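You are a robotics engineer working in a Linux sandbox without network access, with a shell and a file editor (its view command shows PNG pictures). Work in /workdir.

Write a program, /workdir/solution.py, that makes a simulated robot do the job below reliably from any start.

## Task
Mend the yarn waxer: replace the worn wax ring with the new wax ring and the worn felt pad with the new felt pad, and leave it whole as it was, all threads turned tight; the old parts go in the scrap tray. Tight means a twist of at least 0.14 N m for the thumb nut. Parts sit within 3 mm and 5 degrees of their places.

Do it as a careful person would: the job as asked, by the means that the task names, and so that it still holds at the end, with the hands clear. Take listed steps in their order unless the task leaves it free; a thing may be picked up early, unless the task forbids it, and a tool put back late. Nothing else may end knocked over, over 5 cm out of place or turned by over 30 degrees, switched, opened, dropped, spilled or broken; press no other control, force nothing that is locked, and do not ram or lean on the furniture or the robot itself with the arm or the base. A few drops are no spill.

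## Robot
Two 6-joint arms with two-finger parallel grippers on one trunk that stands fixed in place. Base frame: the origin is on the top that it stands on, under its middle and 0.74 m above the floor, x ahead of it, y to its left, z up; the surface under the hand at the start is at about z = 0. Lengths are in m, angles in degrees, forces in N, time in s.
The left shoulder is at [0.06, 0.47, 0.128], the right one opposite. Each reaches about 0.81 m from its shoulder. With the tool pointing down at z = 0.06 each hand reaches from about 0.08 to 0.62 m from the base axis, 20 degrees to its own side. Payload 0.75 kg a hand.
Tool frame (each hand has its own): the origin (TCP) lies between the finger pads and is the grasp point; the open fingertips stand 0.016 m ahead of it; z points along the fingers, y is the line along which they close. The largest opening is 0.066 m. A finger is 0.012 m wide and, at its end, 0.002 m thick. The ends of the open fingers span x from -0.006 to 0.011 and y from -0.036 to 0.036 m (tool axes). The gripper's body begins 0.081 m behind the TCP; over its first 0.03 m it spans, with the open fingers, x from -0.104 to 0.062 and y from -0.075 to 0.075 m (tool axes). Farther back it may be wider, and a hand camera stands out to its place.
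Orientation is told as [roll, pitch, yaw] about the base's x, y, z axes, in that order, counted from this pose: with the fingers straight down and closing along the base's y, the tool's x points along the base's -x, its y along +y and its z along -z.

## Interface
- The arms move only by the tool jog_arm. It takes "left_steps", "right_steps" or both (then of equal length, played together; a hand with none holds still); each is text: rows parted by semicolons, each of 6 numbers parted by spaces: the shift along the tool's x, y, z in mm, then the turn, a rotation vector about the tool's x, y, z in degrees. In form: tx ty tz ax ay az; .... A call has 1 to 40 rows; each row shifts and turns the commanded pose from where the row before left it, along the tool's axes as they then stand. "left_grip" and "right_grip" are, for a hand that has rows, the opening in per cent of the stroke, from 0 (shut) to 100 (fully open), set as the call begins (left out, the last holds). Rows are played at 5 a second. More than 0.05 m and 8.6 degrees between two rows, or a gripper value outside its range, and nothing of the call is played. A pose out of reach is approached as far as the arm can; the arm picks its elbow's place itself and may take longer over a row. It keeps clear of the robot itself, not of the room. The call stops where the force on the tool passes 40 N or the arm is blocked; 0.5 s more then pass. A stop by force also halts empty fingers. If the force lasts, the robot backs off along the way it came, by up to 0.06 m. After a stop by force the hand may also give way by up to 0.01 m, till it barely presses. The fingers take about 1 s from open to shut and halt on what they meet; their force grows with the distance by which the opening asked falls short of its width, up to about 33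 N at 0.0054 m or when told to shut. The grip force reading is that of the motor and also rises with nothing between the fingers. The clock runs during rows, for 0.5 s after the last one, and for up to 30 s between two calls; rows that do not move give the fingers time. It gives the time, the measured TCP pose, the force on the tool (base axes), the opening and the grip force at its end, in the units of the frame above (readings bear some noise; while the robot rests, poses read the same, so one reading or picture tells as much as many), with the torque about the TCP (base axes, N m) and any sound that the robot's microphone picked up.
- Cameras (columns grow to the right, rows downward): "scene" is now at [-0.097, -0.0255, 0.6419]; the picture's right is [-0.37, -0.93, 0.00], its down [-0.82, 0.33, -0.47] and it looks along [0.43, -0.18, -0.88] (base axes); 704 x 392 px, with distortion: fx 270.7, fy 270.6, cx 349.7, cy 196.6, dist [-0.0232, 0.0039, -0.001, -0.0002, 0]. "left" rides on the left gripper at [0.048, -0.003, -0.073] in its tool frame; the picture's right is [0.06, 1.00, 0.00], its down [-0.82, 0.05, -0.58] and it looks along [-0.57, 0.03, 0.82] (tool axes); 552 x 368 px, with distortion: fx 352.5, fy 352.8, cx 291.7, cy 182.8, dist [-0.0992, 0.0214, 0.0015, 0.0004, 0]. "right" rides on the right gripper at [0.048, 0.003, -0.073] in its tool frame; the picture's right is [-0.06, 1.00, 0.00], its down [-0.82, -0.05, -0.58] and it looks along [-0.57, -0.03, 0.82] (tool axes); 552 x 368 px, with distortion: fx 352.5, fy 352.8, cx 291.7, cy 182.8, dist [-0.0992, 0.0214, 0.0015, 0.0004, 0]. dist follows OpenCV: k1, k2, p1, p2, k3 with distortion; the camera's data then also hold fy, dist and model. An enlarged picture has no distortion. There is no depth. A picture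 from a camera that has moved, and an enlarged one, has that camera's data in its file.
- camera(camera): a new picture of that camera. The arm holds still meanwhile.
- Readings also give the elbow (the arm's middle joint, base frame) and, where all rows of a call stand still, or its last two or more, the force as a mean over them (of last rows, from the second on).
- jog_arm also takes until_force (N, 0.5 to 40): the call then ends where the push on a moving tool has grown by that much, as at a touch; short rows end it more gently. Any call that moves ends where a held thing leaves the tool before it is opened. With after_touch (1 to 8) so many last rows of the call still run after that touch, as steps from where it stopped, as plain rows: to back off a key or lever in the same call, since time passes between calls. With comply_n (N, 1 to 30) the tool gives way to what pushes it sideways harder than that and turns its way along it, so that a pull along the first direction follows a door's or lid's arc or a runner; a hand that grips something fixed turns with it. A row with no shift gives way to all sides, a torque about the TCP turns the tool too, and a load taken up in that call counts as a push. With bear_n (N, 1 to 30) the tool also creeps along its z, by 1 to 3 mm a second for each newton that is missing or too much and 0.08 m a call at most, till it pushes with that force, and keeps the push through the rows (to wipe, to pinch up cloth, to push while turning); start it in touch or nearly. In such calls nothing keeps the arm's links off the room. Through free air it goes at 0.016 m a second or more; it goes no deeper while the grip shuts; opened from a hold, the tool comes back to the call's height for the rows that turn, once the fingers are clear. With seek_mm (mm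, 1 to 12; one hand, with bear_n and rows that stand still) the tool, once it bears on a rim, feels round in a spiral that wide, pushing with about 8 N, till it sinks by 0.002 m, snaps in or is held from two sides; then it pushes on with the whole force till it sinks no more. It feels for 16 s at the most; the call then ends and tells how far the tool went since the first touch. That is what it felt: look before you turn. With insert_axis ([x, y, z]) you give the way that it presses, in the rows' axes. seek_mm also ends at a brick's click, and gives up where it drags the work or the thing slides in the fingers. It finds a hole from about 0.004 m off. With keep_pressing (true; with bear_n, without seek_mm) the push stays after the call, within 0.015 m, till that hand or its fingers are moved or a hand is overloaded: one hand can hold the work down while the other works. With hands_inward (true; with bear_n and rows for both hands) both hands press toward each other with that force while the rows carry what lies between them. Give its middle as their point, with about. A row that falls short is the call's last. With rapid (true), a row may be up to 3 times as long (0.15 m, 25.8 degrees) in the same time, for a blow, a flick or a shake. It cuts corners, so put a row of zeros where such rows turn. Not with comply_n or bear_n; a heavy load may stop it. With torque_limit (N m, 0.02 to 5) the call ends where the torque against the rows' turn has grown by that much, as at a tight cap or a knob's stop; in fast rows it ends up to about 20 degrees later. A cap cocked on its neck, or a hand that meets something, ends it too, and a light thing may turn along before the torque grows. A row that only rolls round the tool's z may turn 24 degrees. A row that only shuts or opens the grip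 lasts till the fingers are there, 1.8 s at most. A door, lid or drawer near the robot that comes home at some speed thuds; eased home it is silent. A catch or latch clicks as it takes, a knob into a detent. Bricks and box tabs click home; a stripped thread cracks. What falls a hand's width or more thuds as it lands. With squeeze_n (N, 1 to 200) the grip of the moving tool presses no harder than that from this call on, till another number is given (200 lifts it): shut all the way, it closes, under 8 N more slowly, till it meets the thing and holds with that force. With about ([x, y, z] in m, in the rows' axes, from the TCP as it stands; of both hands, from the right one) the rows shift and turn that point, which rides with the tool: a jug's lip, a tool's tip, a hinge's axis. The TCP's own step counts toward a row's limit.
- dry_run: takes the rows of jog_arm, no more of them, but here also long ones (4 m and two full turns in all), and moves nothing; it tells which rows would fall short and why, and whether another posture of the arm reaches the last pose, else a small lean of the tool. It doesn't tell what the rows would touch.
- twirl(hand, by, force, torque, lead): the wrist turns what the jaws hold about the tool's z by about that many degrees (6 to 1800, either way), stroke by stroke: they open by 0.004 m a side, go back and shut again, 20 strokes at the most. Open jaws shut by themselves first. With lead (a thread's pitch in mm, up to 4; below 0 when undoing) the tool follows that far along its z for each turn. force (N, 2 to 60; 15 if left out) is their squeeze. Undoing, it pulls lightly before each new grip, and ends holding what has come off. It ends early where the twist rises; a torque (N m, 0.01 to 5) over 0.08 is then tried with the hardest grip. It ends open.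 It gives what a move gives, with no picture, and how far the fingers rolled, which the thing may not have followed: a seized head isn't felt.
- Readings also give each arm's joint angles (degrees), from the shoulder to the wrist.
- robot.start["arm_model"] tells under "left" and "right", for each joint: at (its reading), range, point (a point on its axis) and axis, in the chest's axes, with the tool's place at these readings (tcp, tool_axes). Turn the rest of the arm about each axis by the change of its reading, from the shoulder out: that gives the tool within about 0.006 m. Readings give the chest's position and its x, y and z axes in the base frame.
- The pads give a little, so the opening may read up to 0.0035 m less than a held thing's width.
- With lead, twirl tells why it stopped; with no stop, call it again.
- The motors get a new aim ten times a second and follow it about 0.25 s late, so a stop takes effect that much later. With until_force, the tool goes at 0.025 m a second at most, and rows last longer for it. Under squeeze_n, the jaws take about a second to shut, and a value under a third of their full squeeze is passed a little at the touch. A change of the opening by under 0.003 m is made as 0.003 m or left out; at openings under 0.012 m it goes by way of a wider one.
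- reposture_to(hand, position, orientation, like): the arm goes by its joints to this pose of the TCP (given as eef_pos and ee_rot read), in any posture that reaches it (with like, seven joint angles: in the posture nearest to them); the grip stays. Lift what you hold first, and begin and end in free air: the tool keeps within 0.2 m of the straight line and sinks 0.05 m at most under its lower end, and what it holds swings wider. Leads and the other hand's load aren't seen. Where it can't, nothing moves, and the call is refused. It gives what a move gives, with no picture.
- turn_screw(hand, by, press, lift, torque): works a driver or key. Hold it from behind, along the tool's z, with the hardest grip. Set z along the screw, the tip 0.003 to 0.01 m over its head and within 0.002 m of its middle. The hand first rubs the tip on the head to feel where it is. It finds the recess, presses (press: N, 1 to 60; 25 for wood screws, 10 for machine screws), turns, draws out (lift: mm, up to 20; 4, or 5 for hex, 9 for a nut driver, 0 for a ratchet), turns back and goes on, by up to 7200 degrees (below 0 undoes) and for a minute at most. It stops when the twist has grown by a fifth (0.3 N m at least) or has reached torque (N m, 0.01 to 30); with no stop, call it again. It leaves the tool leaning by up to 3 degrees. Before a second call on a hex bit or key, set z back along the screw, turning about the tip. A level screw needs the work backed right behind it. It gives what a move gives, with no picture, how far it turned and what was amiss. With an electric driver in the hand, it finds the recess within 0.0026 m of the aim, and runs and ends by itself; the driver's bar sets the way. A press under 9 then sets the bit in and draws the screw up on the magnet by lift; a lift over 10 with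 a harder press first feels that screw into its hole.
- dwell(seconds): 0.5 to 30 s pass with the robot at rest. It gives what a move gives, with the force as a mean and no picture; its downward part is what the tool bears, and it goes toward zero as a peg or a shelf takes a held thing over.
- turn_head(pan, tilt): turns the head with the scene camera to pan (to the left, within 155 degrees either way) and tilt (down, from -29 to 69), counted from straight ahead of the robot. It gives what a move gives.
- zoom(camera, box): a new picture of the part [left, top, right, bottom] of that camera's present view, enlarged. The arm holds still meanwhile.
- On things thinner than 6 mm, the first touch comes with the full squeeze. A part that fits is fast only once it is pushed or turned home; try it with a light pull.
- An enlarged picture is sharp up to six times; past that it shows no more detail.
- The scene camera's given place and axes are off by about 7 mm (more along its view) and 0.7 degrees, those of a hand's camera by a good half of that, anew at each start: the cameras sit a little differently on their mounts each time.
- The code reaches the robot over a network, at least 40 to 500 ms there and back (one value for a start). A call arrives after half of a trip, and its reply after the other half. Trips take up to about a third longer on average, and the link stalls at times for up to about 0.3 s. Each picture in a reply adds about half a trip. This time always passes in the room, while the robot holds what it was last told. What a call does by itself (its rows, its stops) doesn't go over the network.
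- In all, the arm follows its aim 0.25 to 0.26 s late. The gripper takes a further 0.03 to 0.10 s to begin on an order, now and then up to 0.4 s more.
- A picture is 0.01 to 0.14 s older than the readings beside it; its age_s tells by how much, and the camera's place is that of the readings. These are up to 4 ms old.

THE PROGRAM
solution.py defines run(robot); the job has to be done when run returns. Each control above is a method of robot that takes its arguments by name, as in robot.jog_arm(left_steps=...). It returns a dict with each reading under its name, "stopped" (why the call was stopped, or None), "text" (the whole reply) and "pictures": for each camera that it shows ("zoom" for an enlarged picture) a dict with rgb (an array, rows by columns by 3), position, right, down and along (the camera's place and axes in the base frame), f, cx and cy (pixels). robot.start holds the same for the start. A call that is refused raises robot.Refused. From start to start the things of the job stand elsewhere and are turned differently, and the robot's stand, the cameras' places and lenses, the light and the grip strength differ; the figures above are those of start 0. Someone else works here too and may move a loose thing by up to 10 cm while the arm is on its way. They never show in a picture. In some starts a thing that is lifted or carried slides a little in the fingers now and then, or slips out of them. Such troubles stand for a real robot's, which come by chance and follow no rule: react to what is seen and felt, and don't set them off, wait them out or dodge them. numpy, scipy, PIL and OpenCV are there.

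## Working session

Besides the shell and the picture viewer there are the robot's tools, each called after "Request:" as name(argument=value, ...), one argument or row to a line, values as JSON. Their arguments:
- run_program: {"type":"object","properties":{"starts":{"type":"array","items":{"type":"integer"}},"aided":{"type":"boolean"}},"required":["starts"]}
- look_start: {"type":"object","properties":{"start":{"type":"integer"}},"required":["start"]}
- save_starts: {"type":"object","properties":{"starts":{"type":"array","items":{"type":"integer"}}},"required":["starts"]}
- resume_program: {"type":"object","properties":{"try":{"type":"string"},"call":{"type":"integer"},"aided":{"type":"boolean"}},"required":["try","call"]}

Start 0 reads:
clock: 0.0
left_eef_pos: [0.3363, 0.1042, 0.2389]
left_ee_rot: [0.7, 0.7, -0.3]
left_ft_force: [-1.1, 0.0, 0.6]
left_wrist_torque: [0.02, 0.01, 0.0]
left_gripper_width: 0.0661
left_gripper_force: 0.1
left_joint angles: [52.9, 21.8, 0.0, 57.8, 0.1, 101.4, 52.6]
left_elbow: [0.161, 0.337, 0.384]
right_eef_pos: [0.35, -0.2273, 0.2407]
right_ee_rot: [-0.4, 0.6, 0.2]
right_ft_force: [-0.2, 0.4, -0.1]
right_wrist_torque: [-0.02, -0.05, 0.01]
right_gripper_width: 0.0661
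right_gripper_force: 0.0
right_joint angles: [39.9, 4.2, 0.0, 82.4, 0.0, 94.1, 39.6]
right_elbow: [0.1219, -0.4179, 0.4227]
chest position: [-0.0001, -0.0001, 0.1278]
chest axes: [[1.0, 0.0, 0.0], [0.0, 1.0, 0.0], [0.0, 0.0, 1.0]]
head pan, tilt: [-22.0, 62.1]
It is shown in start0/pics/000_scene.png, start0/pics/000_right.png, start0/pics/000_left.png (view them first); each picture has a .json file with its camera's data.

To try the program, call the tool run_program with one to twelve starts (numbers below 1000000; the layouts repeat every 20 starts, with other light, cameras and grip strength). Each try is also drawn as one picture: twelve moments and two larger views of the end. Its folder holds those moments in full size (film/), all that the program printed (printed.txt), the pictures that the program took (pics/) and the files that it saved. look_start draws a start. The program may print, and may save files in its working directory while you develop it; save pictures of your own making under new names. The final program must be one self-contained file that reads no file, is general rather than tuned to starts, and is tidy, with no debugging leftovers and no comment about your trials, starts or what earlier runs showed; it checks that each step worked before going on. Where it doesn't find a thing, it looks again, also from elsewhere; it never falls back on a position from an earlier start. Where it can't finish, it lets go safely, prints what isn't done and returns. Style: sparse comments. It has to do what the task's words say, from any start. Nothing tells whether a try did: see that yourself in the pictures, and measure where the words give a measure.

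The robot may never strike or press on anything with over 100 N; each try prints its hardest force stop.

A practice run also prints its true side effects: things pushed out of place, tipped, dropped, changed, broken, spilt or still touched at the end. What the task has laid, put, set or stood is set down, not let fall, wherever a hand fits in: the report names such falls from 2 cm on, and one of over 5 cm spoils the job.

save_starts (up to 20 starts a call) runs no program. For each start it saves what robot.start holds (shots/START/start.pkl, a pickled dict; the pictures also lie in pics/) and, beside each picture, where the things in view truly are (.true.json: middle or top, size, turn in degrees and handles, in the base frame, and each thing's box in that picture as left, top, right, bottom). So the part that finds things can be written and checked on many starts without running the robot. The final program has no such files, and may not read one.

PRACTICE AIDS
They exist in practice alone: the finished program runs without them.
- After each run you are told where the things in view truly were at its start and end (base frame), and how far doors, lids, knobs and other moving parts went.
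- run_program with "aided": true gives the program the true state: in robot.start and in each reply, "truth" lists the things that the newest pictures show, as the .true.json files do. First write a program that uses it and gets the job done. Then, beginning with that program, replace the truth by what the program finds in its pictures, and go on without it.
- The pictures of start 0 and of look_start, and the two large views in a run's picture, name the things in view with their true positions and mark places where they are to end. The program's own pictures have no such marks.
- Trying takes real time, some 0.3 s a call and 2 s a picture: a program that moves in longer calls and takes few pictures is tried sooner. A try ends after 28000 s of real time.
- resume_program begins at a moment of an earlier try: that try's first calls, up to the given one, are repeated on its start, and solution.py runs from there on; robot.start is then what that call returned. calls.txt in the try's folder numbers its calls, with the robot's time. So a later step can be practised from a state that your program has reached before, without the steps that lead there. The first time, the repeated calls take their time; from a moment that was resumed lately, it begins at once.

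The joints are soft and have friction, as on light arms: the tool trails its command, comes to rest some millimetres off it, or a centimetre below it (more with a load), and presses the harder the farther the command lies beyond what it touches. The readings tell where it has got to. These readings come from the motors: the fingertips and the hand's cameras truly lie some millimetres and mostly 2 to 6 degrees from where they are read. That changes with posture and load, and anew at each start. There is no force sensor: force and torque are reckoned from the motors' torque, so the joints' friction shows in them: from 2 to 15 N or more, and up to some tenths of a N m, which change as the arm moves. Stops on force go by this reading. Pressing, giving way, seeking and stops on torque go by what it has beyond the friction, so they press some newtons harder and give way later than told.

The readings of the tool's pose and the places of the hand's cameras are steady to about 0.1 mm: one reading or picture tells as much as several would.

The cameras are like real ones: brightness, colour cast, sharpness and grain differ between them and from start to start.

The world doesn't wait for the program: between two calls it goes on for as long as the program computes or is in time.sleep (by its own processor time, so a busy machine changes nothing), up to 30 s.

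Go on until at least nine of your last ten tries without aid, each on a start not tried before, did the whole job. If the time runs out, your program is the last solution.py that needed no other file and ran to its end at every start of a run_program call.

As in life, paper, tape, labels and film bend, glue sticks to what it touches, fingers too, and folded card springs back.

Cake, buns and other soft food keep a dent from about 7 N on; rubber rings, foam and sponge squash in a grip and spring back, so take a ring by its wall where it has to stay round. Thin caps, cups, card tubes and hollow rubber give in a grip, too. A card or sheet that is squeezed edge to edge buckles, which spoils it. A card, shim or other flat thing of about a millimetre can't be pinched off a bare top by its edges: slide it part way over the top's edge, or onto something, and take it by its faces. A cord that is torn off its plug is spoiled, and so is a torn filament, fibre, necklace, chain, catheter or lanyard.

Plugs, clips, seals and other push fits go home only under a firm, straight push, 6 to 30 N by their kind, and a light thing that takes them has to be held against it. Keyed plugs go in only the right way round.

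```bash
cd /workdir; ls -laR . | head -50; cat start0/pics/*.json; nproc; free -g; python3 -c "import sys,cv2,numpy,scipy;print(sys.version,cv2.__version__,numpy.__version__,scipy.__version__)"
```

```text
.:
total 16
drwxr-xr-x  4 agent agent 4096 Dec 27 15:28 .
drwxr-xr-x 22 root  root  4096 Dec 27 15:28 ..
drwxr-xr-x  2 agent agent 4096 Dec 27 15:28 pics
drwxr-xr-x  3 agent agent 4096 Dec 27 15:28 start0

./pics:
total 8
drwxr-xr-x 2 agent agent 4096 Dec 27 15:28 .
drwxr-xr-x 4 agent agent 4096 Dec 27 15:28 ..

./start0:
total 12
drwxr-xr-x 3 agent agent 4096 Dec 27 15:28 .
drwxr-xr-x 4 agent agent 4096 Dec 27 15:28 ..
drwxr-xr-x 2 agent agent 4096 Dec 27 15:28 pics

./start0/pics:
total 948
drwxr-xr-x 2 agent agent   4096 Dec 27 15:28 .
drwxr-xr-x 3 agent agent   4096 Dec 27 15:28 ..
-rw-r--r-- 1 agent agent    275 Jan  1  1970 000_left.json
-rw-r--r-- 1 agent agent 271181 Jan  1  1970 000_left.png
-rw-r--r-- 1 agent agent    278 Jan  1  1970 000_right.json
-rw-r--r-- 1 agent agent 269903 Jan  1  1970 000_right.png
-rw-r--r-- 1 agent agent    278 Jan  1  1970 000_scene.json
-rw-r--r-- 1 agent agent 404753 Jan  1  1970 000_scene.png
{"position": [0.2898, 0.1004, 0.3128], "right": [-0.0555, 0.9983, 0.0137], "down": [0.8228, 0.038, 0.5672], "along": [0.5657, 0.0427, -0.8234], "f": 352.5, "cx": 291.7, "cy": 182.8, "fy": 352.8, "dist": [-0.0992, 0.0214, 0.0015, 0.0004, 0], "model": "radial", "age_s": 0.017}{"position": [0.3037, -0.2251, 0.315], "right": [0.0547, 0.9984, -0.0074], "down": [0.8219, -0.0409, 0.5682], "along": [0.5671, -0.0372, -0.8228], "f": 352.5, "cx": 291.7, "cy": 182.8, "fy": 352.8, "dist": [-0.0992, 0.0214, 0.0015, 0.0004, 0], "model": "radial", "age_s": 0.045}{"position": [-0.097, -0.0255, 0.6419], "right": [-0.3749, -0.9271, 0.0], "down": [-0.8195, 0.3314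, -0.4675], "along": [0.4334, -0.1753, -0.884], "f": 270.7, "cx": 349.7, "cy": 196.6, "fy": 270.6, "dist": [-0.0232, 0.0039, -0.001, -0.0002, 0], "model": "radial", "age_s": 0.026}2
               total        used        free      shared  buff/cache   available
Mem:               3           0           3           0           0           3
Swap:              0           0           0
3.13.15 (main, Aug  5 2026, 12:25:43) [GCC 15.3.0] 4.12.0 2.3.5 1.16.1
```

View /workdir/start0/pics/000_scene.png

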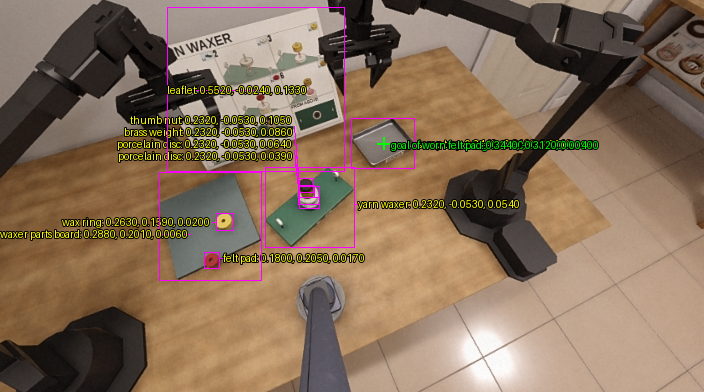

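View /workdir/start0/pics/000_right.png

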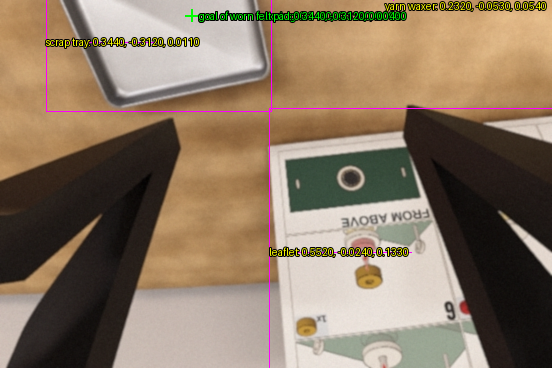

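View /workdir/start0/pics/000_left.png

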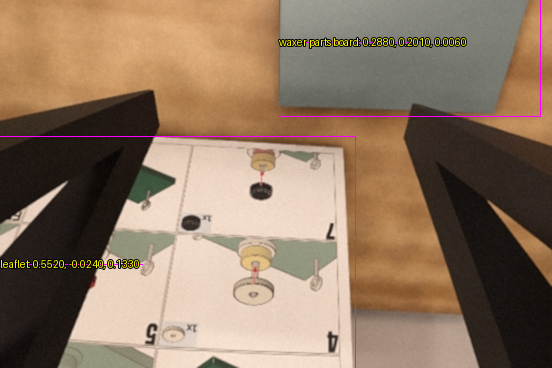

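Request:
save_starts(
  starts=[0,1,2,3,4,5,6,7,8,9,10,11,12,13,14,15,16,17,18,19],
)

```text
shots/0: start.pkl, pics/000_scene.true.json, pics/000_right.true.json, pics/000_left.true.json
shots/1: start.pkl, pics/000_scene.true.json, pics/000_right.true.json, pics/000_left.true.json
shots/2: start.pkl, pics/000_scene.true.json, pics/000_right.true.json, pics/000_left.true.json
shots/3: start.pkl, pics/000_scene.true.json, pics/000_right.true.json, pics/000_left.true.json
shots/4: start.pkl, pics/000_scene.true.json, pics/000_right.true.json, pics/000_left.true.json
shots/5: start.pkl, pics/000_scene.true.json, pics/000_right.true.json, pics/000_left.true.json
shots/6: start.pkl, pics/000_scene.true.json, pics/000_right.true.json, pics/000_left.true.json
shots/7: start.pkl, pics/000_scene.true.json, pics/000_right.true.json, pics/000_left.true.json
shots/8: start.pkl, pics/000_scene.true.json, pics/000_right.true.json, pics/000_left.true.json
shots/9: start.pkl, pics/000_scene.true.json, pics/000_right.true.json, pics/000_left.true.json
shots/10: start.pkl, pics/000_scene.true.json, pics/000_right.true.json, pics/000_left.true.json
shots/11: start.pkl, pics/000_scene.true.json, pics/000_right.true.json, pics/000_left.true.json
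shots/12: start.pkl, pics/000_scene.true.json, pics/000_right.true.json, pics/000_left.true.json
shots/13: start.pkl, pics/000_scene.true.json, pics/000_right.true.json, pics/000_left.true.json
shots/14: start.pkl, pics/000_scene.true.json, pics/000_right.true.json, pics/000_left.true.json
shots/15: start.pkl, pics/000_scene.true.json, pics/000_right.true.json, pics/000_left.true.json
shots/16: start.pkl, pics/000_scene.true.json, pics/000_right.true.json, pics/000_left.true.json
shots/17: start.pkl, pics/000_scene.true.json, pics/000_right.true.json, pics/000_left.true.json
shots/18: start.pkl, pics/000_scene.true.json, pics/000_right.true.json, pics/000_left.true.json
shots/19: start.pkl, pics/000_scene.true.json, pics/000_right.true.json, pics/000_left.true.json
```

Request:
look_start(
  start=1,
)

```text
clock: 0.0
left_eef_pos: [0.3477, 0.058, 0.2384]
left_ee_rot: [0.9, 0.6, -0.3]
left_ft_force: [-0.9, 1.6, -0.2]
left_wrist_torque: [-0.05, -0.01, -0.01]
left_gripper_width: 0.0661
left_gripper_force: 0.0
left_joint angles: [55.1, 36.0, 0.0, 34.0, 0.0, 111.0, 54.7]
left_elbow: [0.1879, 0.2861, 0.3359]
right_eef_pos: [0.3111, -0.2792, 0.2981]
right_ee_rot: [-0.5, 0.6, 0.2]
right_ft_force: [-0.1, -0.5, -0.9]
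right_wrist_torque: [-0.02, 0.0, -0.03]
right_gripper_width: 0.0661
right_gripper_force: 0.2
right_joint angles: [37.2, -6.5, 0.0, 84.0, 0.0, 103.3, 37.0]
right_elbow: [0.0802, -0.4548, 0.433]
chest position: [0.0, -0.0, 0.1279]
chest axes: [[1.0, 0.0004, 0.0], [-0.0004, 1.0, 0.0], [0.0, 0.0, 1.0]]
head pan, tilt: [-16.1, 65.5]
pictures: runs/002_start1/pics/000_scene.png, runs/002_start1/pics/000_right.png, runs/002_start1/pics/000_left.png
```

```bash
cd /workdir; cat shots/0/pics/000_scene.true.json; echo; cat shots/0/pics/000_left.true.json; echo; python3 -c "
import pickle
d=pickle.load(open('shots/0/start.pkl','rb'))
for k,v in d.items():
    if k=='pictures':
        for c,p in v.items(): print(c,{a:(b if a!='rgb' else b.shape) for a,b in p.items()})
    else: print(k,':',v)
"; ls shots/0/pics
```

```text
{"time_s": 0.0, "things": [{"name": "yarn waxer", "centre": [0.232, -0.053, 0.054], "size": [0.22, 0.1, 0.108], "yaw": -66.0, "tilt": 0, "foot_top_z": [0.0, 0.108], "box": [265, 167, 354, 247]}, {"name": "porcelain disc", "centre": [0.232, -0.053, 0.039], "size": [0.048, 0.048, 0.009], "yaw": -66.0, "tilt": 0, "foot_top_z": [0.035, 0.044], "box": [299, 197, 319, 208]}, {"name": "wax ring", "centre": [0.263, 0.159, 0.02], "size": [0.038, 0.038, 0.016], "yaw": 143.0, "tilt": 0, "foot_top_z": [0.012, 0.028], "box": [216, 213, 233, 230]}, {"name": "porcelain disc", "centre": [0.232, -0.053, 0.064], "size": [0.048, 0.048, 0.009], "yaw": -66.0, "tilt": 0, "foot_top_z": [0.06, 0.069], "box": [298, 186, 319, 204]}, {"name": "felt pad", "centre": [0.18, 0.205, 0.017], "size": [0.032, 0.032, 0.009], "yaw": -45.0, "tilt": 0, "foot_top_z": [0.012, 0.021], "box": [204, 252, 219, 268]}, {"name": "brass weight", "centre": [0.232, -0.053, 0.086], "size": [0.034, 0.034, 0.016],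 "yaw": -66.0, "tilt": 0, "foot_top_z": [0.078, 0.094], "box": [299, 185, 314, 197]}, {"name": "thumb nut", "centre": [0.232, -0.053, 0.105], "size": [0.03, 0.03, 0.019], "yaw": -66.0, "tilt": 0, "foot_top_z": [0.096, 0.115], "box": [298, 178, 313, 192]}, {"name": "scrap tray", "top": [0.344, -0.312, 0.004], "size": [0.144, 0.114], "yaw": -83.0}, {"name": "scrap tray", "centre": [0.344, -0.312, 0.011], "size": [0.15, 0.12, 0.022], "yaw": -83.0, "tilt": 0, "foot_top_z": [0.0, 0.022], "box": [351, 118, 414, 168]}, {"name": "waxer parts board", "centre": [0.288, 0.201, 0.006], "size": [0.2, 0.22, 0.012], "yaw": -84.0, "tilt": 0, "foot_top_z": [0.0, 0.012], "box": [159, 172, 261, 280]}, {"name": "leaflet", "centre": [0.552, -0.024, 0.133], "size": [0.42, 0.193, 0.265], "yaw": -87.0, "tilt": 0, "foot_top_z": [0.0, 0.265], "box": [167, 7, 344, 171]}]}
{"time_s": 0.0, "things": [{"name": "yarn waxer", "centre": [0.232, -0.053, 0.054], "size": [0.22, 0.1, 0.108], "yaw": -66.0, "tilt": 0, "foot_top_z": [0.0, 0.108]}, {"name": "porcelain disc", "centre": [0.232, -0.053, 0.039], "size": [0.048, 0.048, 0.009], "yaw": -66.0, "tilt": 0, "foot_top_z": [0.035, 0.044]}, {"name": "wax ring", "centre": [0.263, 0.159, 0.02], "size": [0.038, 0.038, 0.016], "yaw": 143.0, "tilt": 0, "foot_top_z": [0.012, 0.028]}, {"name": "porcelain disc", "centre": [0.232, -0.053, 0.064], "size": [0.048, 0.048, 0.009], "yaw": -66.0, "tilt": 0, "foot_top_z": [0.06, 0.069]}, {"name": "felt pad", "centre": [0.18, 0.205, 0.017], "size": [0.032, 0.032, 0.009], "yaw": -45.0, "tilt": 0, "foot_top_z": [0.012, 0.021]}, {"name": "brass weight", "centre": [0.232, -0.053, 0.086], "size": [0.034, 0.034, 0.016], "yaw": -66.0, "tilt": 0, "foot_top_z": [0.078, 0.094]}, {"name": "thumb nut", "centre": [0.232, -0.053, 0.105],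 "size": [0.03, 0.03, 0.019], "yaw": -66.0, "tilt": 0, "foot_top_z": [0.096, 0.115]}, {"name": "scrap tray", "top": [0.344, -0.312, 0.004], "size": [0.144, 0.114], "yaw": -83.0}, {"name": "scrap tray", "centre": [0.344, -0.312, 0.011], "size": [0.15, 0.12, 0.022], "yaw": -83.0, "tilt": 0, "foot_top_z": [0.0, 0.022]}, {"name": "waxer parts board", "centre": [0.288, 0.201, 0.006], "size": [0.2, 0.22, 0.012], "yaw": -84.0, "tilt": 0, "foot_top_z": [0.0, 0.012], "box": [279, -26, 540, 116]}, {"name": "leaflet", "centre": [0.552, -0.024, 0.133], "size": [0.42, 0.193, 0.265], "yaw": -87.0, "tilt": 0, "foot_top_z": [0.0, 0.265], "box": [-7, 136, 355, 392]}]}
stopped : None
text : clock: 0.0
left_eef_pos: [0.3363, 0.1042, 0.2389]
left_ee_rot: [0.7, 0.7, -0.3]
left_ft_force: [-1.1, 0.0, 0.6]
left_wrist_torque: [0.02, 0.01, 0.0]
left_gripper_width: 0.0661
left_gripper_force: 0.1
left_joint angles: [52.9, 21.8, 0.0, 57.8, 0.1, 101.4, 52.6]
left_elbow: [0.161, 0.337, 0.384]
right_eef_pos: [0.35, -0.2273, 0.2407]
right_ee_rot: [-0.4, 0.6, 0.2]
right_ft_force: [-0.2, 0.4, -0.1]
right_wrist_torque: [-0.02, -0.05, 0.01]
right_gripper_width: 0.0661
right_gripper_force: 0.0
right_joint angles: [39.9, 4.2, 0.0, 82.4, 0.0, 94.1, 39.6]
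right_elbow: [0.1219, -0.4179, 0.4227]
chest position: [-0.0001, -0.0001, 0.1278]
chest axes: [[1.0, 0.0, 0.0], [0.0, 1.0, 0.0], [0.0, 0.0, 1.0]]
head pan, tilt: [-22.0, 62.1]
clock : 0.0
left_eef_pos : [0.3363, 0.1042, 0.2389]
left_ee_rot : [0.7, 0.7, -0.3]
left_ft_force : [-1.1, 0.0, 0.6]
left_wrist_torque : [0.02, 0.01, 0.0]
left_gripper_width : 0.0661
left_gripper_force : 0.1
left_joint angles : [52.9, 21.8, 0.0, 57.8, 0.1, 101.4, 52.6]
left_elbow : [0.161, 0.337, 0.384]
right_eef_pos : [0.35, -0.2273, 0.2407]
right_ee_rot : [-0.4, 0.6, 0.2]
right_ft_force : [-0.2, 0.4, -0.1]
right_wrist_torque : [-0.02, -0.05, 0.01]
right_gripper_width : 0.0661
right_gripper_force : 0.0
right_joint angles : [39.9, 4.2, 0.0, 82.4, 0.0, 94.1, 39.6]
right_elbow : [0.1219, -0.4179, 0.4227]
chest position : [-0.0001, -0.0001, 0.1278]
chest axes : [[1.0, 0.0, 0.0], [0.0, 1.0, 0.0], [0.0, 0.0, 1.0]]
head pan, tilt : [-22.0, 62.1]
scene {'position': array([-0.097 , -0.0255,  0.6419]), 'right': array([-0.3749, -0.9271,  0.    ]), 'down': array([-0.8195,  0.3314, -0.4675]), 'along': array([ 0.4334, -0.1753, -0.884 ]), 'f': 270.7, 'cx': 349.7, 'cy': 196.6, 'fy': 270.6, 'dist': array([-0.0232,  0.0039, -0.001 , -0.0002,  0.    ]), 'model': 'radial', 'age_s': 0.026, 'rgb': (392, 704, 3)}
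right {'position': array([ 0.3037, -0.2251,  0.315 ]), 'right': array([ 0.0547,  0.9984, -0.0074]), 'down': array([ 0.8219, -0.0409,  0.5682]), 'along': array([ 0.5671, -0.0372, -0.8228]), 'f': 352.5, 'cx': 291.7, 'cy': 182.8, 'fy': 352.8, 'dist': array([-0.0992,  0.0214,  0.0015,  0.0004,  0.    ]), 'model': 'radial', 'age_s': 0.045, 'rgb': (368, 552, 3)}
left {'position': array([0.2898, 0.1004, 0.3128]), 'right': array([-0.0555,  0.9983,  0.0137]), 'down': array([0.8228, 0.038 , 0.5672]), 'along': array([ 0.5657,  0.0427, -0.8234]), 'f': 352.5, 'cx': 291.7, 'cy': 182.8, 'fy': 352.8, 'dist': array([-0.0992,  0.0214,  0.0015,  0.0004,  0.    ]), 'model': 'radial', 'age_s': 0.017, 'rgb': (368, 552, 3)}
arm_model : {'left': {'at': [52.89, 21.81, 0.0, 57.78, 0.14, 101.39, 52.59], 'range': [[-175.0, 175.0], [-104.0, 70.0], [0.0, 0.0], [2.0, 178.0], [-175.0, 175.0], [-105.0, 126.0], [-175.0, 175.0]], 'point': [[0.06, 0.47, -0.048], [0.06, 0.47, 0.0], [0.06, 0.47, 0.0], [0.1606, 0.337, 0.2564], [0.2793, 0.1801, 0.2926], [0.3386, 0.1017, 0.3106], [0.3373, 0.103, 0.2059]], 'axis': [[0.0, 0.0, -1.0], [0.7975, 0.6033, 0.0], [0.0, 0.0, 0.0], [0.7975, 0.6033, 0.0], [-0.5933, 0.7844, -0.1807], [0.7978, 0.6029, -0.0024], [0.0122, -0.0122, 0.9999]], 'slides': [False, False, False, False, False, False, False], 'tcp': [0.3362, 0.1041, 0.1109], 'tool_axes': [[-0.9999, 0.005, 0.0115], [0.0051, 0.9999, 0.0121], [-0.0114, 0.0122, -0.9999]]}, 'right': {'at': [39.9, 4.18, 0.0, 82.45, 0.04, 94.12, 39.61], 'range': [[-175.0, 175.0], [-104.0, 70.0], [0.0, 0.0], [2.0, 178.0], [-175.0, 175.0], [-105.0, 126.0], [-175.0, 175.0]], 'point': [[0.06, -0.47, -0.048], [0.06, -0.47, 0.0], [0.06, -0.47, 0.0], [0.1224, -0.4179, 0.2949], [0.2755, -0.2898, 0.3066], [0.3521, -0.2257, 0.3125], [0.351, -0.2266, 0.2078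]], 'axis': [[0.0, 0.0, 1.0], [-0.6415, 0.7671, 0.0], [0.0, 0.0, 0.0], [-0.6415, 0.7671, 0.0], [0.7658, 0.6404, 0.0587], [-0.6415, 0.7671, 0.0007], [-0.0106, -0.0079, -0.9999]], 'slides': [False, False, False, False, False, False, False], 'tcp': [0.3501, -0.2273, 0.1128], 'tool_axes': [[-0.9999, -0.0043, 0.0098], [-0.0044, 1.0, -0.0078], [-0.0098, -0.0079, -0.9999]]}}
000_left.json
000_left.png
000_left.true.json
000_right.json
000_right.png
000_right.true.json
000_scene.json
000_scene.png
000_scene.true.json
```

View /workdir/runs/002_start1/pics/000_scene.png

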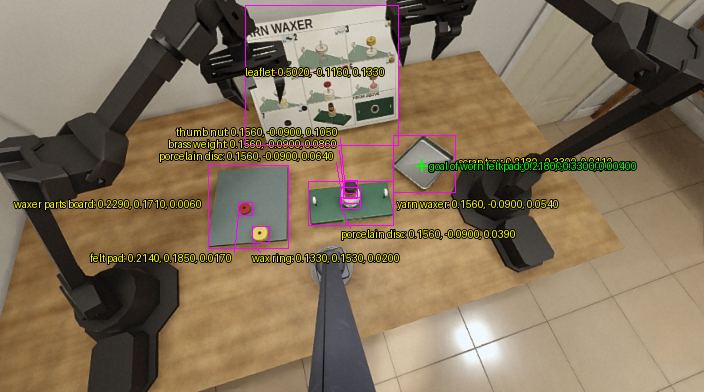

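```bash
cd /workdir; python3 -c "
import json,pickle
for s in range(20):
    t=json.load(open(f'shots/{s}/pics/000_scene.true.json'))['things']
    d=pickle.load(open(f'shots/{s}/start.pkl','rb'))
    print('---',s,d['left_eef_pos'],d['right_eef_pos'],d['head pan, tilt'],d['pictures']['scene']['position'], d['arm_model']['left']['point'][1])
    for x in t:
        if 'centre' in x: print('   ',x['name'],x['centre'],x['size'],x['yaw'])
" > layouts.txt; head -75 layouts.txt; python3 -c "
import pickle,numpy as np,cv2
ims=[pickle.load(open(f'shots/{s}/start.pkl','rb'))['pictures']['scene']['rgb'] for s in range(20)]
for k in range(2):
    m=np.vstack([np.hstack(ims[k*10+2*r:k*10+2*r+2]) for r in range(5)])
    cv2.imwrite(f'pics/all{k}.png',m[...,::-1])
"
```

```text
--- 0 [0.3363, 0.1042, 0.2389] [0.35, -0.2273, 0.2407] [-22.0, 62.1] [-0.097  -0.0255  0.6419] [0.06, 0.47, 0.0]
    yarn waxer [0.232, -0.053, 0.054] [0.22, 0.1, 0.108] -66.0
    porcelain disc [0.232, -0.053, 0.039] [0.048, 0.048, 0.009] -66.0
    wax ring [0.263, 0.159, 0.02] [0.038, 0.038, 0.016] 143.0
    porcelain disc [0.232, -0.053, 0.064] [0.048, 0.048, 0.009] -66.0
    felt pad [0.18, 0.205, 0.017] [0.032, 0.032, 0.009] -45.0
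    brass weight [0.232, -0.053, 0.086] [0.034, 0.034, 0.016] -66.0
    thumb nut [0.232, -0.053, 0.105] [0.03, 0.03, 0.019] -66.0
    scrap tray [0.344, -0.312, 0.011] [0.15, 0.12, 0.022] -83.0
    waxer parts board [0.288, 0.201, 0.006] [0.2, 0.22, 0.012] -84.0
    leaflet [0.552, -0.024, 0.133] [0.42, 0.193, 0.265] -87.0
--- 1 [0.3477, 0.058, 0.2384] [0.3111, -0.2792, 0.2981] [-16.1, 65.5] [-0.099  -0.0177  0.6381] [0.06, 0.47, 0.0]
    yarn waxer [0.156, -0.09, 0.054] [0.22, 0.1, 0.108] -99.0
    porcelain disc [0.156, -0.09, 0.039] [0.048, 0.048, 0.009] -99.0
    wax ring [0.133, 0.153, 0.02] [0.038, 0.038, 0.016] -90.0
    porcelain disc [0.156, -0.09, 0.064] [0.048, 0.048, 0.009] -99.0
    felt pad [0.214, 0.185, 0.017] [0.032, 0.032, 0.009] -132.0
    brass weight [0.156, -0.09, 0.086] [0.034, 0.034, 0.016] -99.0
    thumb nut [0.156, -0.09, 0.105] [0.03, 0.03, 0.019] -99.0
    leaflet [0.502, -0.116, 0.133] [0.42, 0.193, 0.265] -92.0
    waxer parts board [0.229, 0.171, 0.006] [0.2, 0.22, 0.012] -101.0
    scrap tray [0.218, -0.33, 0.011] [0.15, 0.12, 0.022] -60.0
--- 2 [0.346, 0.0662, 0.2389] [0.354, -0.2209, 0.2406] [-19.3, 57.6] [-0.0905 -0.0245  0.6475] [0.06, 0.47, 0.0]
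    yarn waxer [0.307, -0.087, 0.054] [0.22, 0.1, 0.108] -93.0
    porcelain disc [0.307, -0.087, 0.039] [0.048, 0.048, 0.009] -93.0
    wax ring [0.265, 0.207, 0.02] [0.038, 0.038, 0.016] -88.0
    porcelain disc [0.307, -0.087, 0.064] [0.048, 0.048, 0.009] -93.0
    felt pad [0.197, 0.245, 0.017] [0.032, 0.032, 0.009] 179.0
    brass weight [0.307, -0.087, 0.086] [0.034, 0.034, 0.016] -93.0
    thumb nut [0.307, -0.087, 0.105] [0.03, 0.03, 0.019] -93.0
    worn wax ring [0.307, -0.087, 0.052] [0.038, 0.038, 0.016] -93.0
    worn felt pad [0.307, -0.087, 0.073] [0.032, 0.032, 0.009] -93.0
    leaflet [0.518, -0.152, 0.133] [0.42, 0.193, 0.265] -100.0
    scrap tray [0.285, -0.337, 0.011] [0.15, 0.12, 0.022] -95.0
    waxer parts board [0.272, 0.242, 0.006] [0.2, 0.22, 0.012] -98.0
--- 3 [0.3953, 0.4709, 0.2032] [0.2733, -0.3175, 0.3636] [-28.6, 67.3] [-0.1064 -0.0292  0.6362] [0.06, 0.47, 0.0]
    yarn waxer [0.219, -0.12, 0.054] [0.22, 0.1, 0.108] -106.0
    porcelain disc [0.219, -0.12, 0.039] [0.048, 0.048, 0.009] -106.0
    wax ring [0.17, 0.129, 0.02] [0.038, 0.038, 0.016] 136.0
    porcelain disc [0.219, -0.12, 0.064] [0.048, 0.048, 0.009] -106.0
    felt pad [0.262, 0.141, 0.017] [0.032, 0.032, 0.009] 138.0
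    brass weight [0.219, -0.12, 0.086] [0.034, 0.034, 0.016] -106.0
    thumb nut [0.219, -0.12, 0.105] [0.03, 0.03, 0.019] -106.0
    scrap tray [0.218, -0.345, 0.011] [0.15, 0.12, 0.022] -83.0
    leaflet [0.431, -0.123, 0.133] [0.42, 0.193, 0.265] -90.0
    waxer parts board [0.198, 0.15, 0.006] [0.2, 0.22, 0.012] -89.0
--- 4 [0.2749, 0.0867, 0.277] [0.3088, -0.1705, 0.2405] [7.2, 53.0] [-0.0816  0.0099  0.6537] [0.06, 0.47, 0.0]
    yarn waxer [0.247, -0.046, 0.054] [0.22, 0.1, 0.108] -107.0
    porcelain disc [0.247, -0.046, 0.039] [0.048, 0.048, 0.009] -107.0
    wax ring [0.167, 0.246, 0.02] [0.038, 0.038, 0.016] 174.0
    porcelain disc [0.247, -0.046, 0.064] [0.048, 0.048, 0.009] -107.0
    felt pad [0.215, 0.211, 0.017] [0.032, 0.032, 0.009] -118.0
    brass weight [0.247, -0.046, 0.086] [0.034, 0.034, 0.016] -107.0
    thumb nut [0.247, -0.046, 0.105] [0.03, 0.03, 0.019] -107.0
    worn felt pad [0.247, -0.046, 0.073] [0.032, 0.032, 0.009] -107.0
    leaflet [0.478, -0.033, 0.133] [0.42, 0.193, 0.265] -92.0
    scrap tray [0.246, -0.34, 0.011] [0.15, 0.12, 0.022] -95.0
    waxer parts board [0.231, 0.206, 0.006] [0.2, 0.22, 0.012] -96.0
--- 5 [0.3559, 0.2187, 0.2398] [0.3288, -0.1281, 0.2399] [-0.1, 52.6] [-8.050e-02 -2.000e-04  6.542e-01] [0.06, 0.47, 0.0]
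    yarn waxer [0.26, 0.006, 0.054] [0.22, 0.1, 0.108] -71.0
    porcelain disc [0.26, 0.006, 0.039] [0.048, 0.048, 0.009] -71.0
    wax ring [0.246, 0.226, 0.02] [0.038, 0.038, 0.016] -114.0
    porcelain disc [0.26, 0.006, 0.064] [0.048, 0.048, 0.009] -71.0
    felt pad [0.417, 0.214, 0.017] [0.032, 0.032, 0.009] -16.0
    brass weight [0.26, 0.006, 0.086] [0.034, 0.034, 0.016] -71.0
    thumb nut [0.26, 0.006, 0.105] [0.03, 0.03, 0.019] -71.0
    waxer parts board [0.346, 0.273, 0.006] [0.2, 0.22, 0.012] -87.0
    scrap tray [0.331, -0.267, 0.011] [0.15, 0.12, 0.022] -87.0
    leaflet [0.606, -0.034, 0.133] [0.42, 0.193, 0.265] -88.0
--- 6 [0.3186, 0.1515, 0.2397] [0.3322, -0.1194, 0.263] [3.9, 63.1] [-0.0934  0.0045  0.6408] [0.06, 0.47, 0.0]
    yarn waxer [0.14, -0.02, 0.054] [0.22, 0.1, 0.108] -77.0
    porcelain disc [0.14, -0.02, 0.039] [0.048, 0.048, 0.009] -77.0
    wax ring [0.188, 0.223, 0.02] [0.038, 0.038, 0.016] -39.0
    porcelain disc [0.14, -0.02, 0.064] [0.048, 0.048, 0.009] -77.0
    felt pad [0.288, 0.212, 0.017] [0.032, 0.032, 0.009] 121.0
```

View /workdir/pics/all0.png

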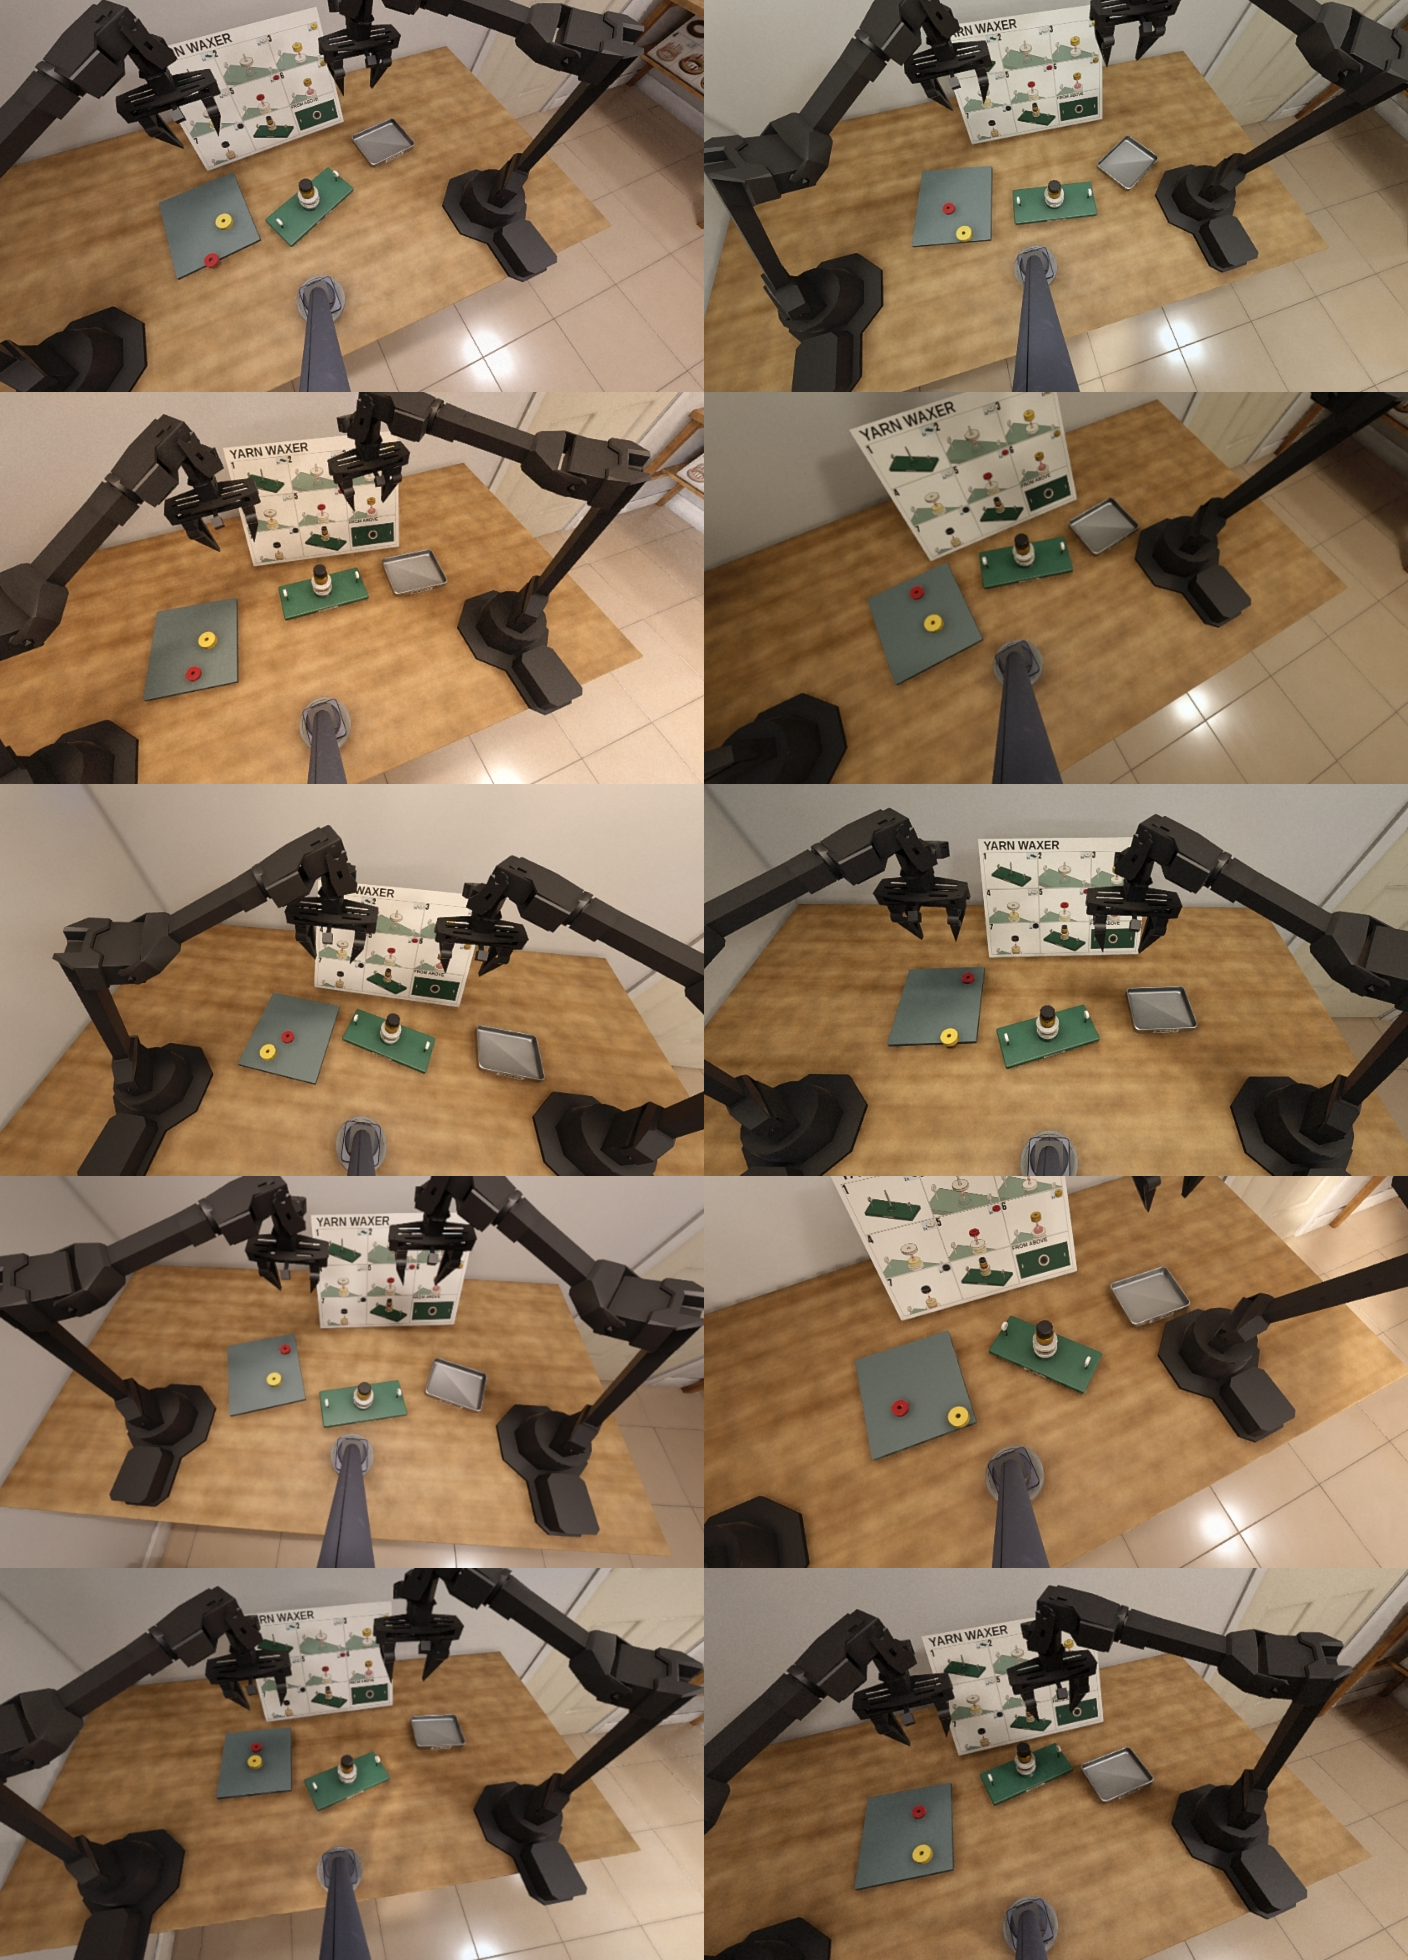

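View /workdir/pics/all1.png

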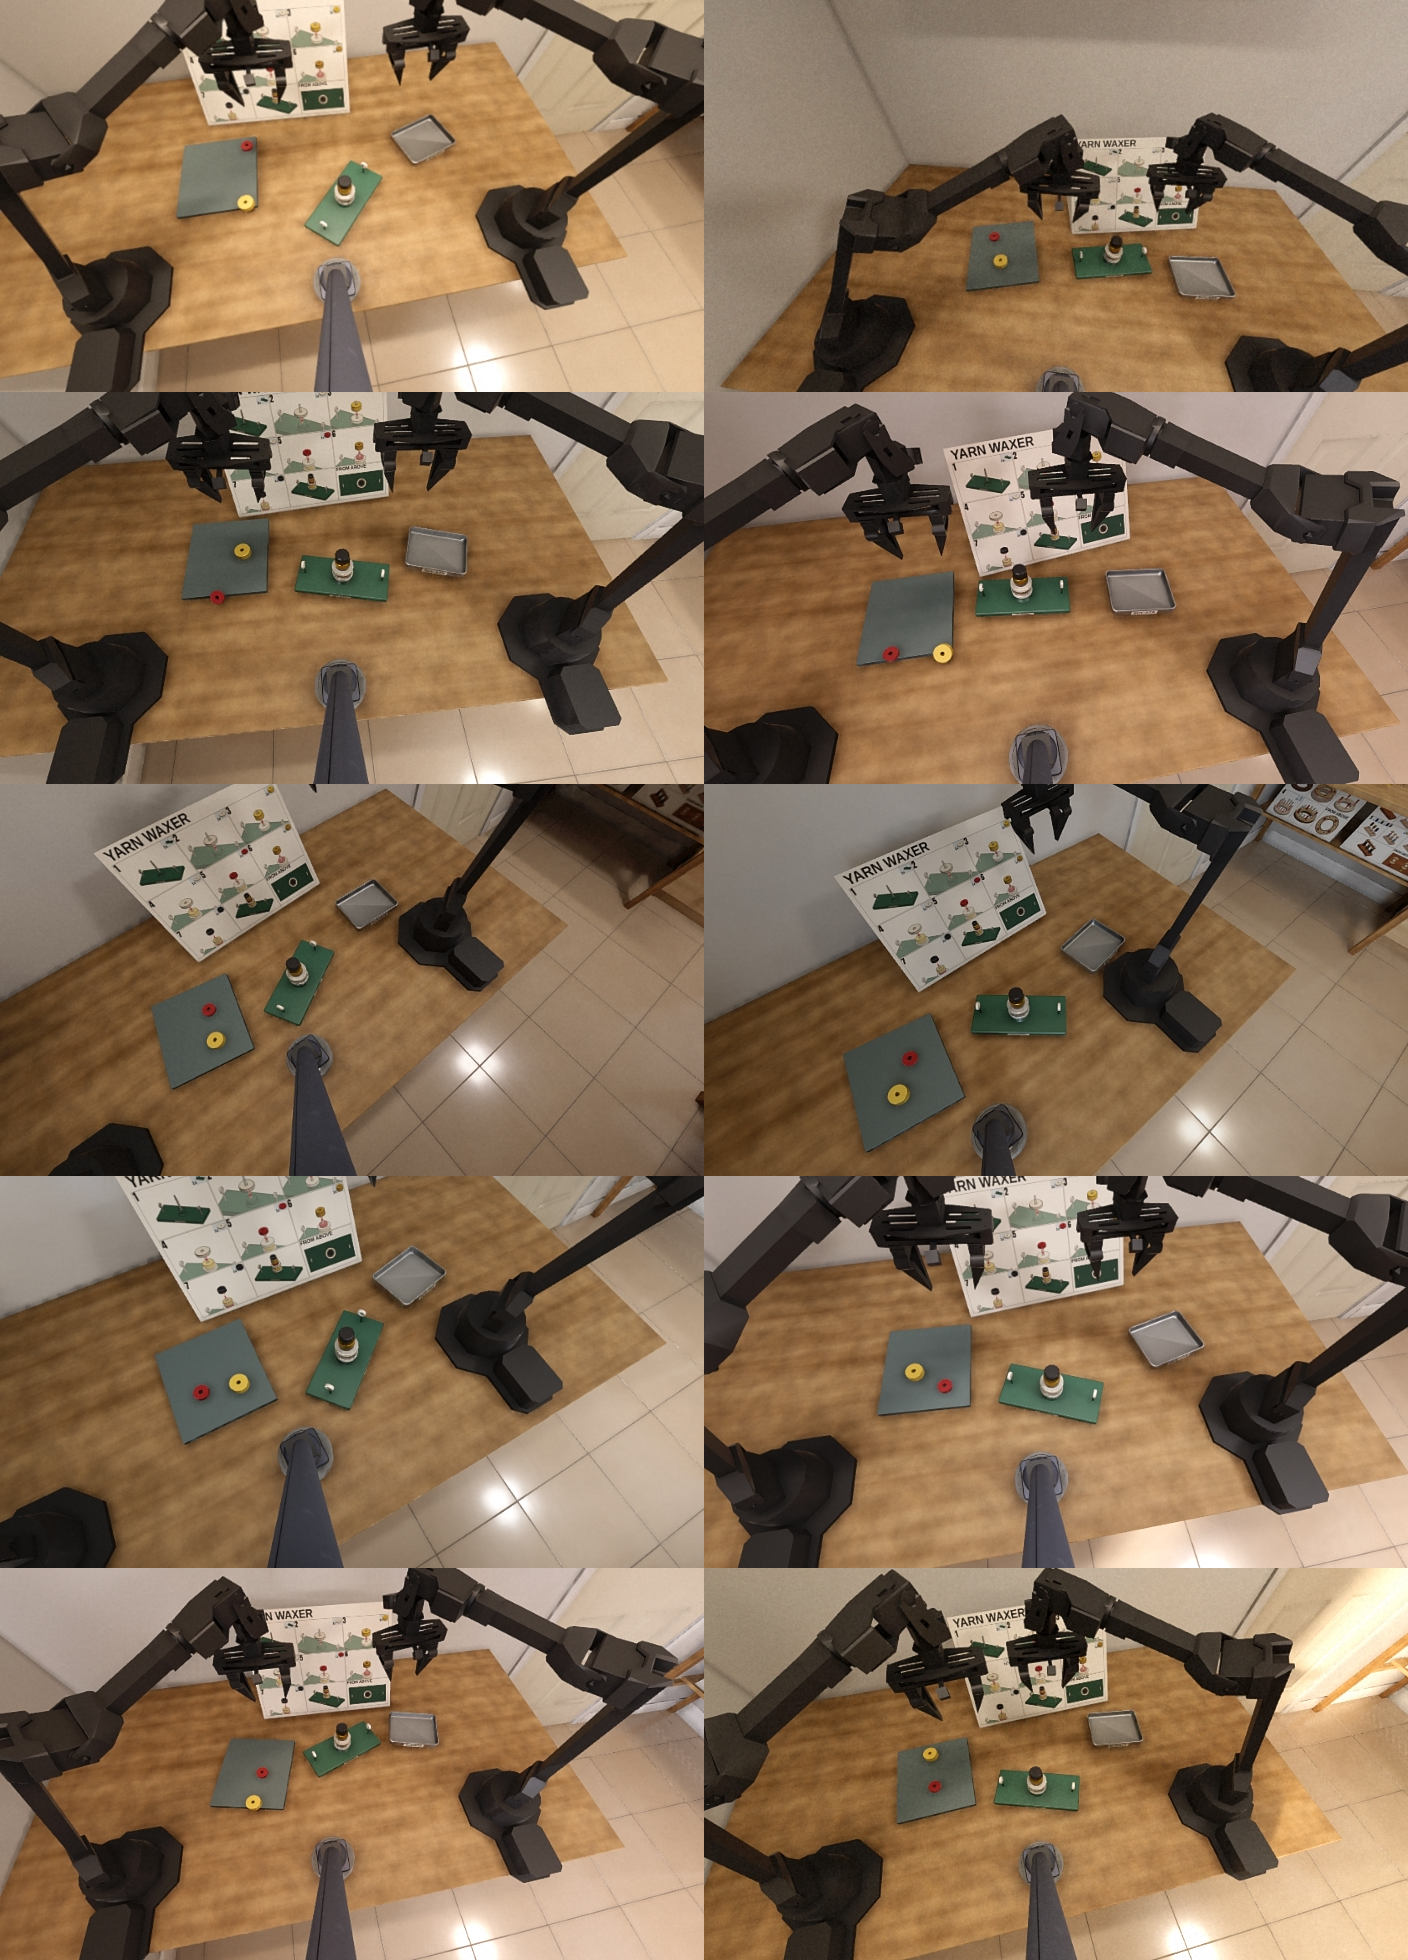

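```bash
cd /workdir; python3 -c "
import json,pickle
for s in range(20):
    t=json.load(open(f'shots/{s}/pics/000_scene.true.json'))['things']
    d=pickle.load(open(f'shots/{s}/start.pkl','rb'))
    o={x['name']:x for x in t if 'centre' in x}
    f=lambda n:'%.3f %.3f %4d'%(o[n]['centre'][0],o[n]['centre'][1],o[n]['yaw'])
    print(s,'W',f('yarn waxer'),'| B',f('waxer parts board'),'| T',f('scrap tray'),'| L',f('leaflet'),'| r',f('wax ring')[:-5],'| p',f('felt pad')[:-5],'|',d['left_eef_pos'],d['right_eef_pos'])
"
cat > solution.py <<'E'
import numpy as np, cv2
def proj(p,P):
    d=np.array(P)-p['position']
    x,y,z=d@p['right'],d@p['down'],d@p['along']
    return p['cx']+p['f']*x/z,p['cy']+p['f']*y/z
def run(robot):
    s=robot.start
    print(s['truth'])
    t=s['truth']
    t=t['things'] if isinstance(t,dict) else t
    p=s['pictures']['scene']
    for n,r in (('leaflet',110),('yarn waxer',50),('thumb nut',20),('wax ring',25),('felt pad',25),('scrap tray',50)):
        c=[x for x in t if x['name']==n and 'centre' in x][0]['centre']
        u,v=proj(p,c)
        z=robot.zoom(camera='scene',box=[max(0,int(u-r)),max(0,int(v-r)),int(u+r),int(v+r)])
        print(n,{k:(v if k!='rgb' else v.shape) for k,v in z['pictures']['zoom'].items()})
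    print(z.keys(), z['text'])
    print([a for a in dir(robot) if not a.startswith('_')])
E
```

```text
0 W 0.232 -0.053  -66 | B 0.288 0.201  -84 | T 0.344 -0.312  -83 | L 0.552 -0.024  -87 | r 0.263 0.159 | p 0.180 0.205 | [0.3363, 0.1042, 0.2389] [0.35, -0.2273, 0.2407]
1 W 0.156 -0.090  -99 | B 0.229 0.171 -101 | T 0.218 -0.330  -60 | L 0.502 -0.116  -92 | r 0.133 0.153 | p 0.214 0.185 | [0.3477, 0.058, 0.2384] [0.3111, -0.2792, 0.2981]
2 W 0.307 -0.087  -93 | B 0.272 0.242  -98 | T 0.285 -0.337  -95 | L 0.518 -0.152 -100 | r 0.265 0.207 | p 0.197 0.245 | [0.346, 0.0662, 0.2389] [0.354, -0.2209, 0.2406]
3 W 0.219 -0.120 -106 | B 0.198 0.150  -89 | T 0.218 -0.345  -83 | L 0.431 -0.123  -90 | r 0.170 0.129 | p 0.262 0.141 | [0.3953, 0.4709, 0.2032] [0.2733, -0.3175, 0.3636]
4 W 0.247 -0.046 -107 | B 0.231 0.206  -96 | T 0.246 -0.340  -95 | L 0.478 -0.033  -92 | r 0.167 0.246 | p 0.215 0.211 | [0.2749, 0.0867, 0.277] [0.3088, -0.1705, 0.2405]
5 W 0.260 0.006  -71 | B 0.346 0.273  -87 | T 0.331 -0.267  -87 | L 0.606 -0.034  -88 | r 0.246 0.226 | p 0.417 0.214 | [0.3559, 0.2187, 0.2398] [0.3288, -0.1281, 0.2399]
6 W 0.140 -0.020  -77 | B 0.217 0.260  -73 | T 0.209 -0.273 -108 | L 0.497 -0.079  -84 | r 0.188 0.223 | p 0.288 0.212 | [0.3186, 0.1515, 0.2397] [0.3322, -0.1194, 0.263]Traceback (most recent call last):
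  File "<string>", line 8, in <module>
    print(s,'W',f('yarn waxer'),'| B',f('waxer parts board'),'| T',f('scrap tray'),'| L',f('leaflet'),'| r',f('wax ring')[:-5],'| p',f('felt pad')[:-5],'|',d['left_eef_pos'],d['right_eef_pos'])
                                      ~^^^^^^^^^^^^^^^^^^^^^
  File "<string>", line 7, in <lambda>
    f=lambda n:'%.3f %.3f %4d'%(o[n]['centre'][0],o[n]['centre'][1],o[n]['yaw'])
                                ~^^^
KeyError: 'waxer parts board'
```

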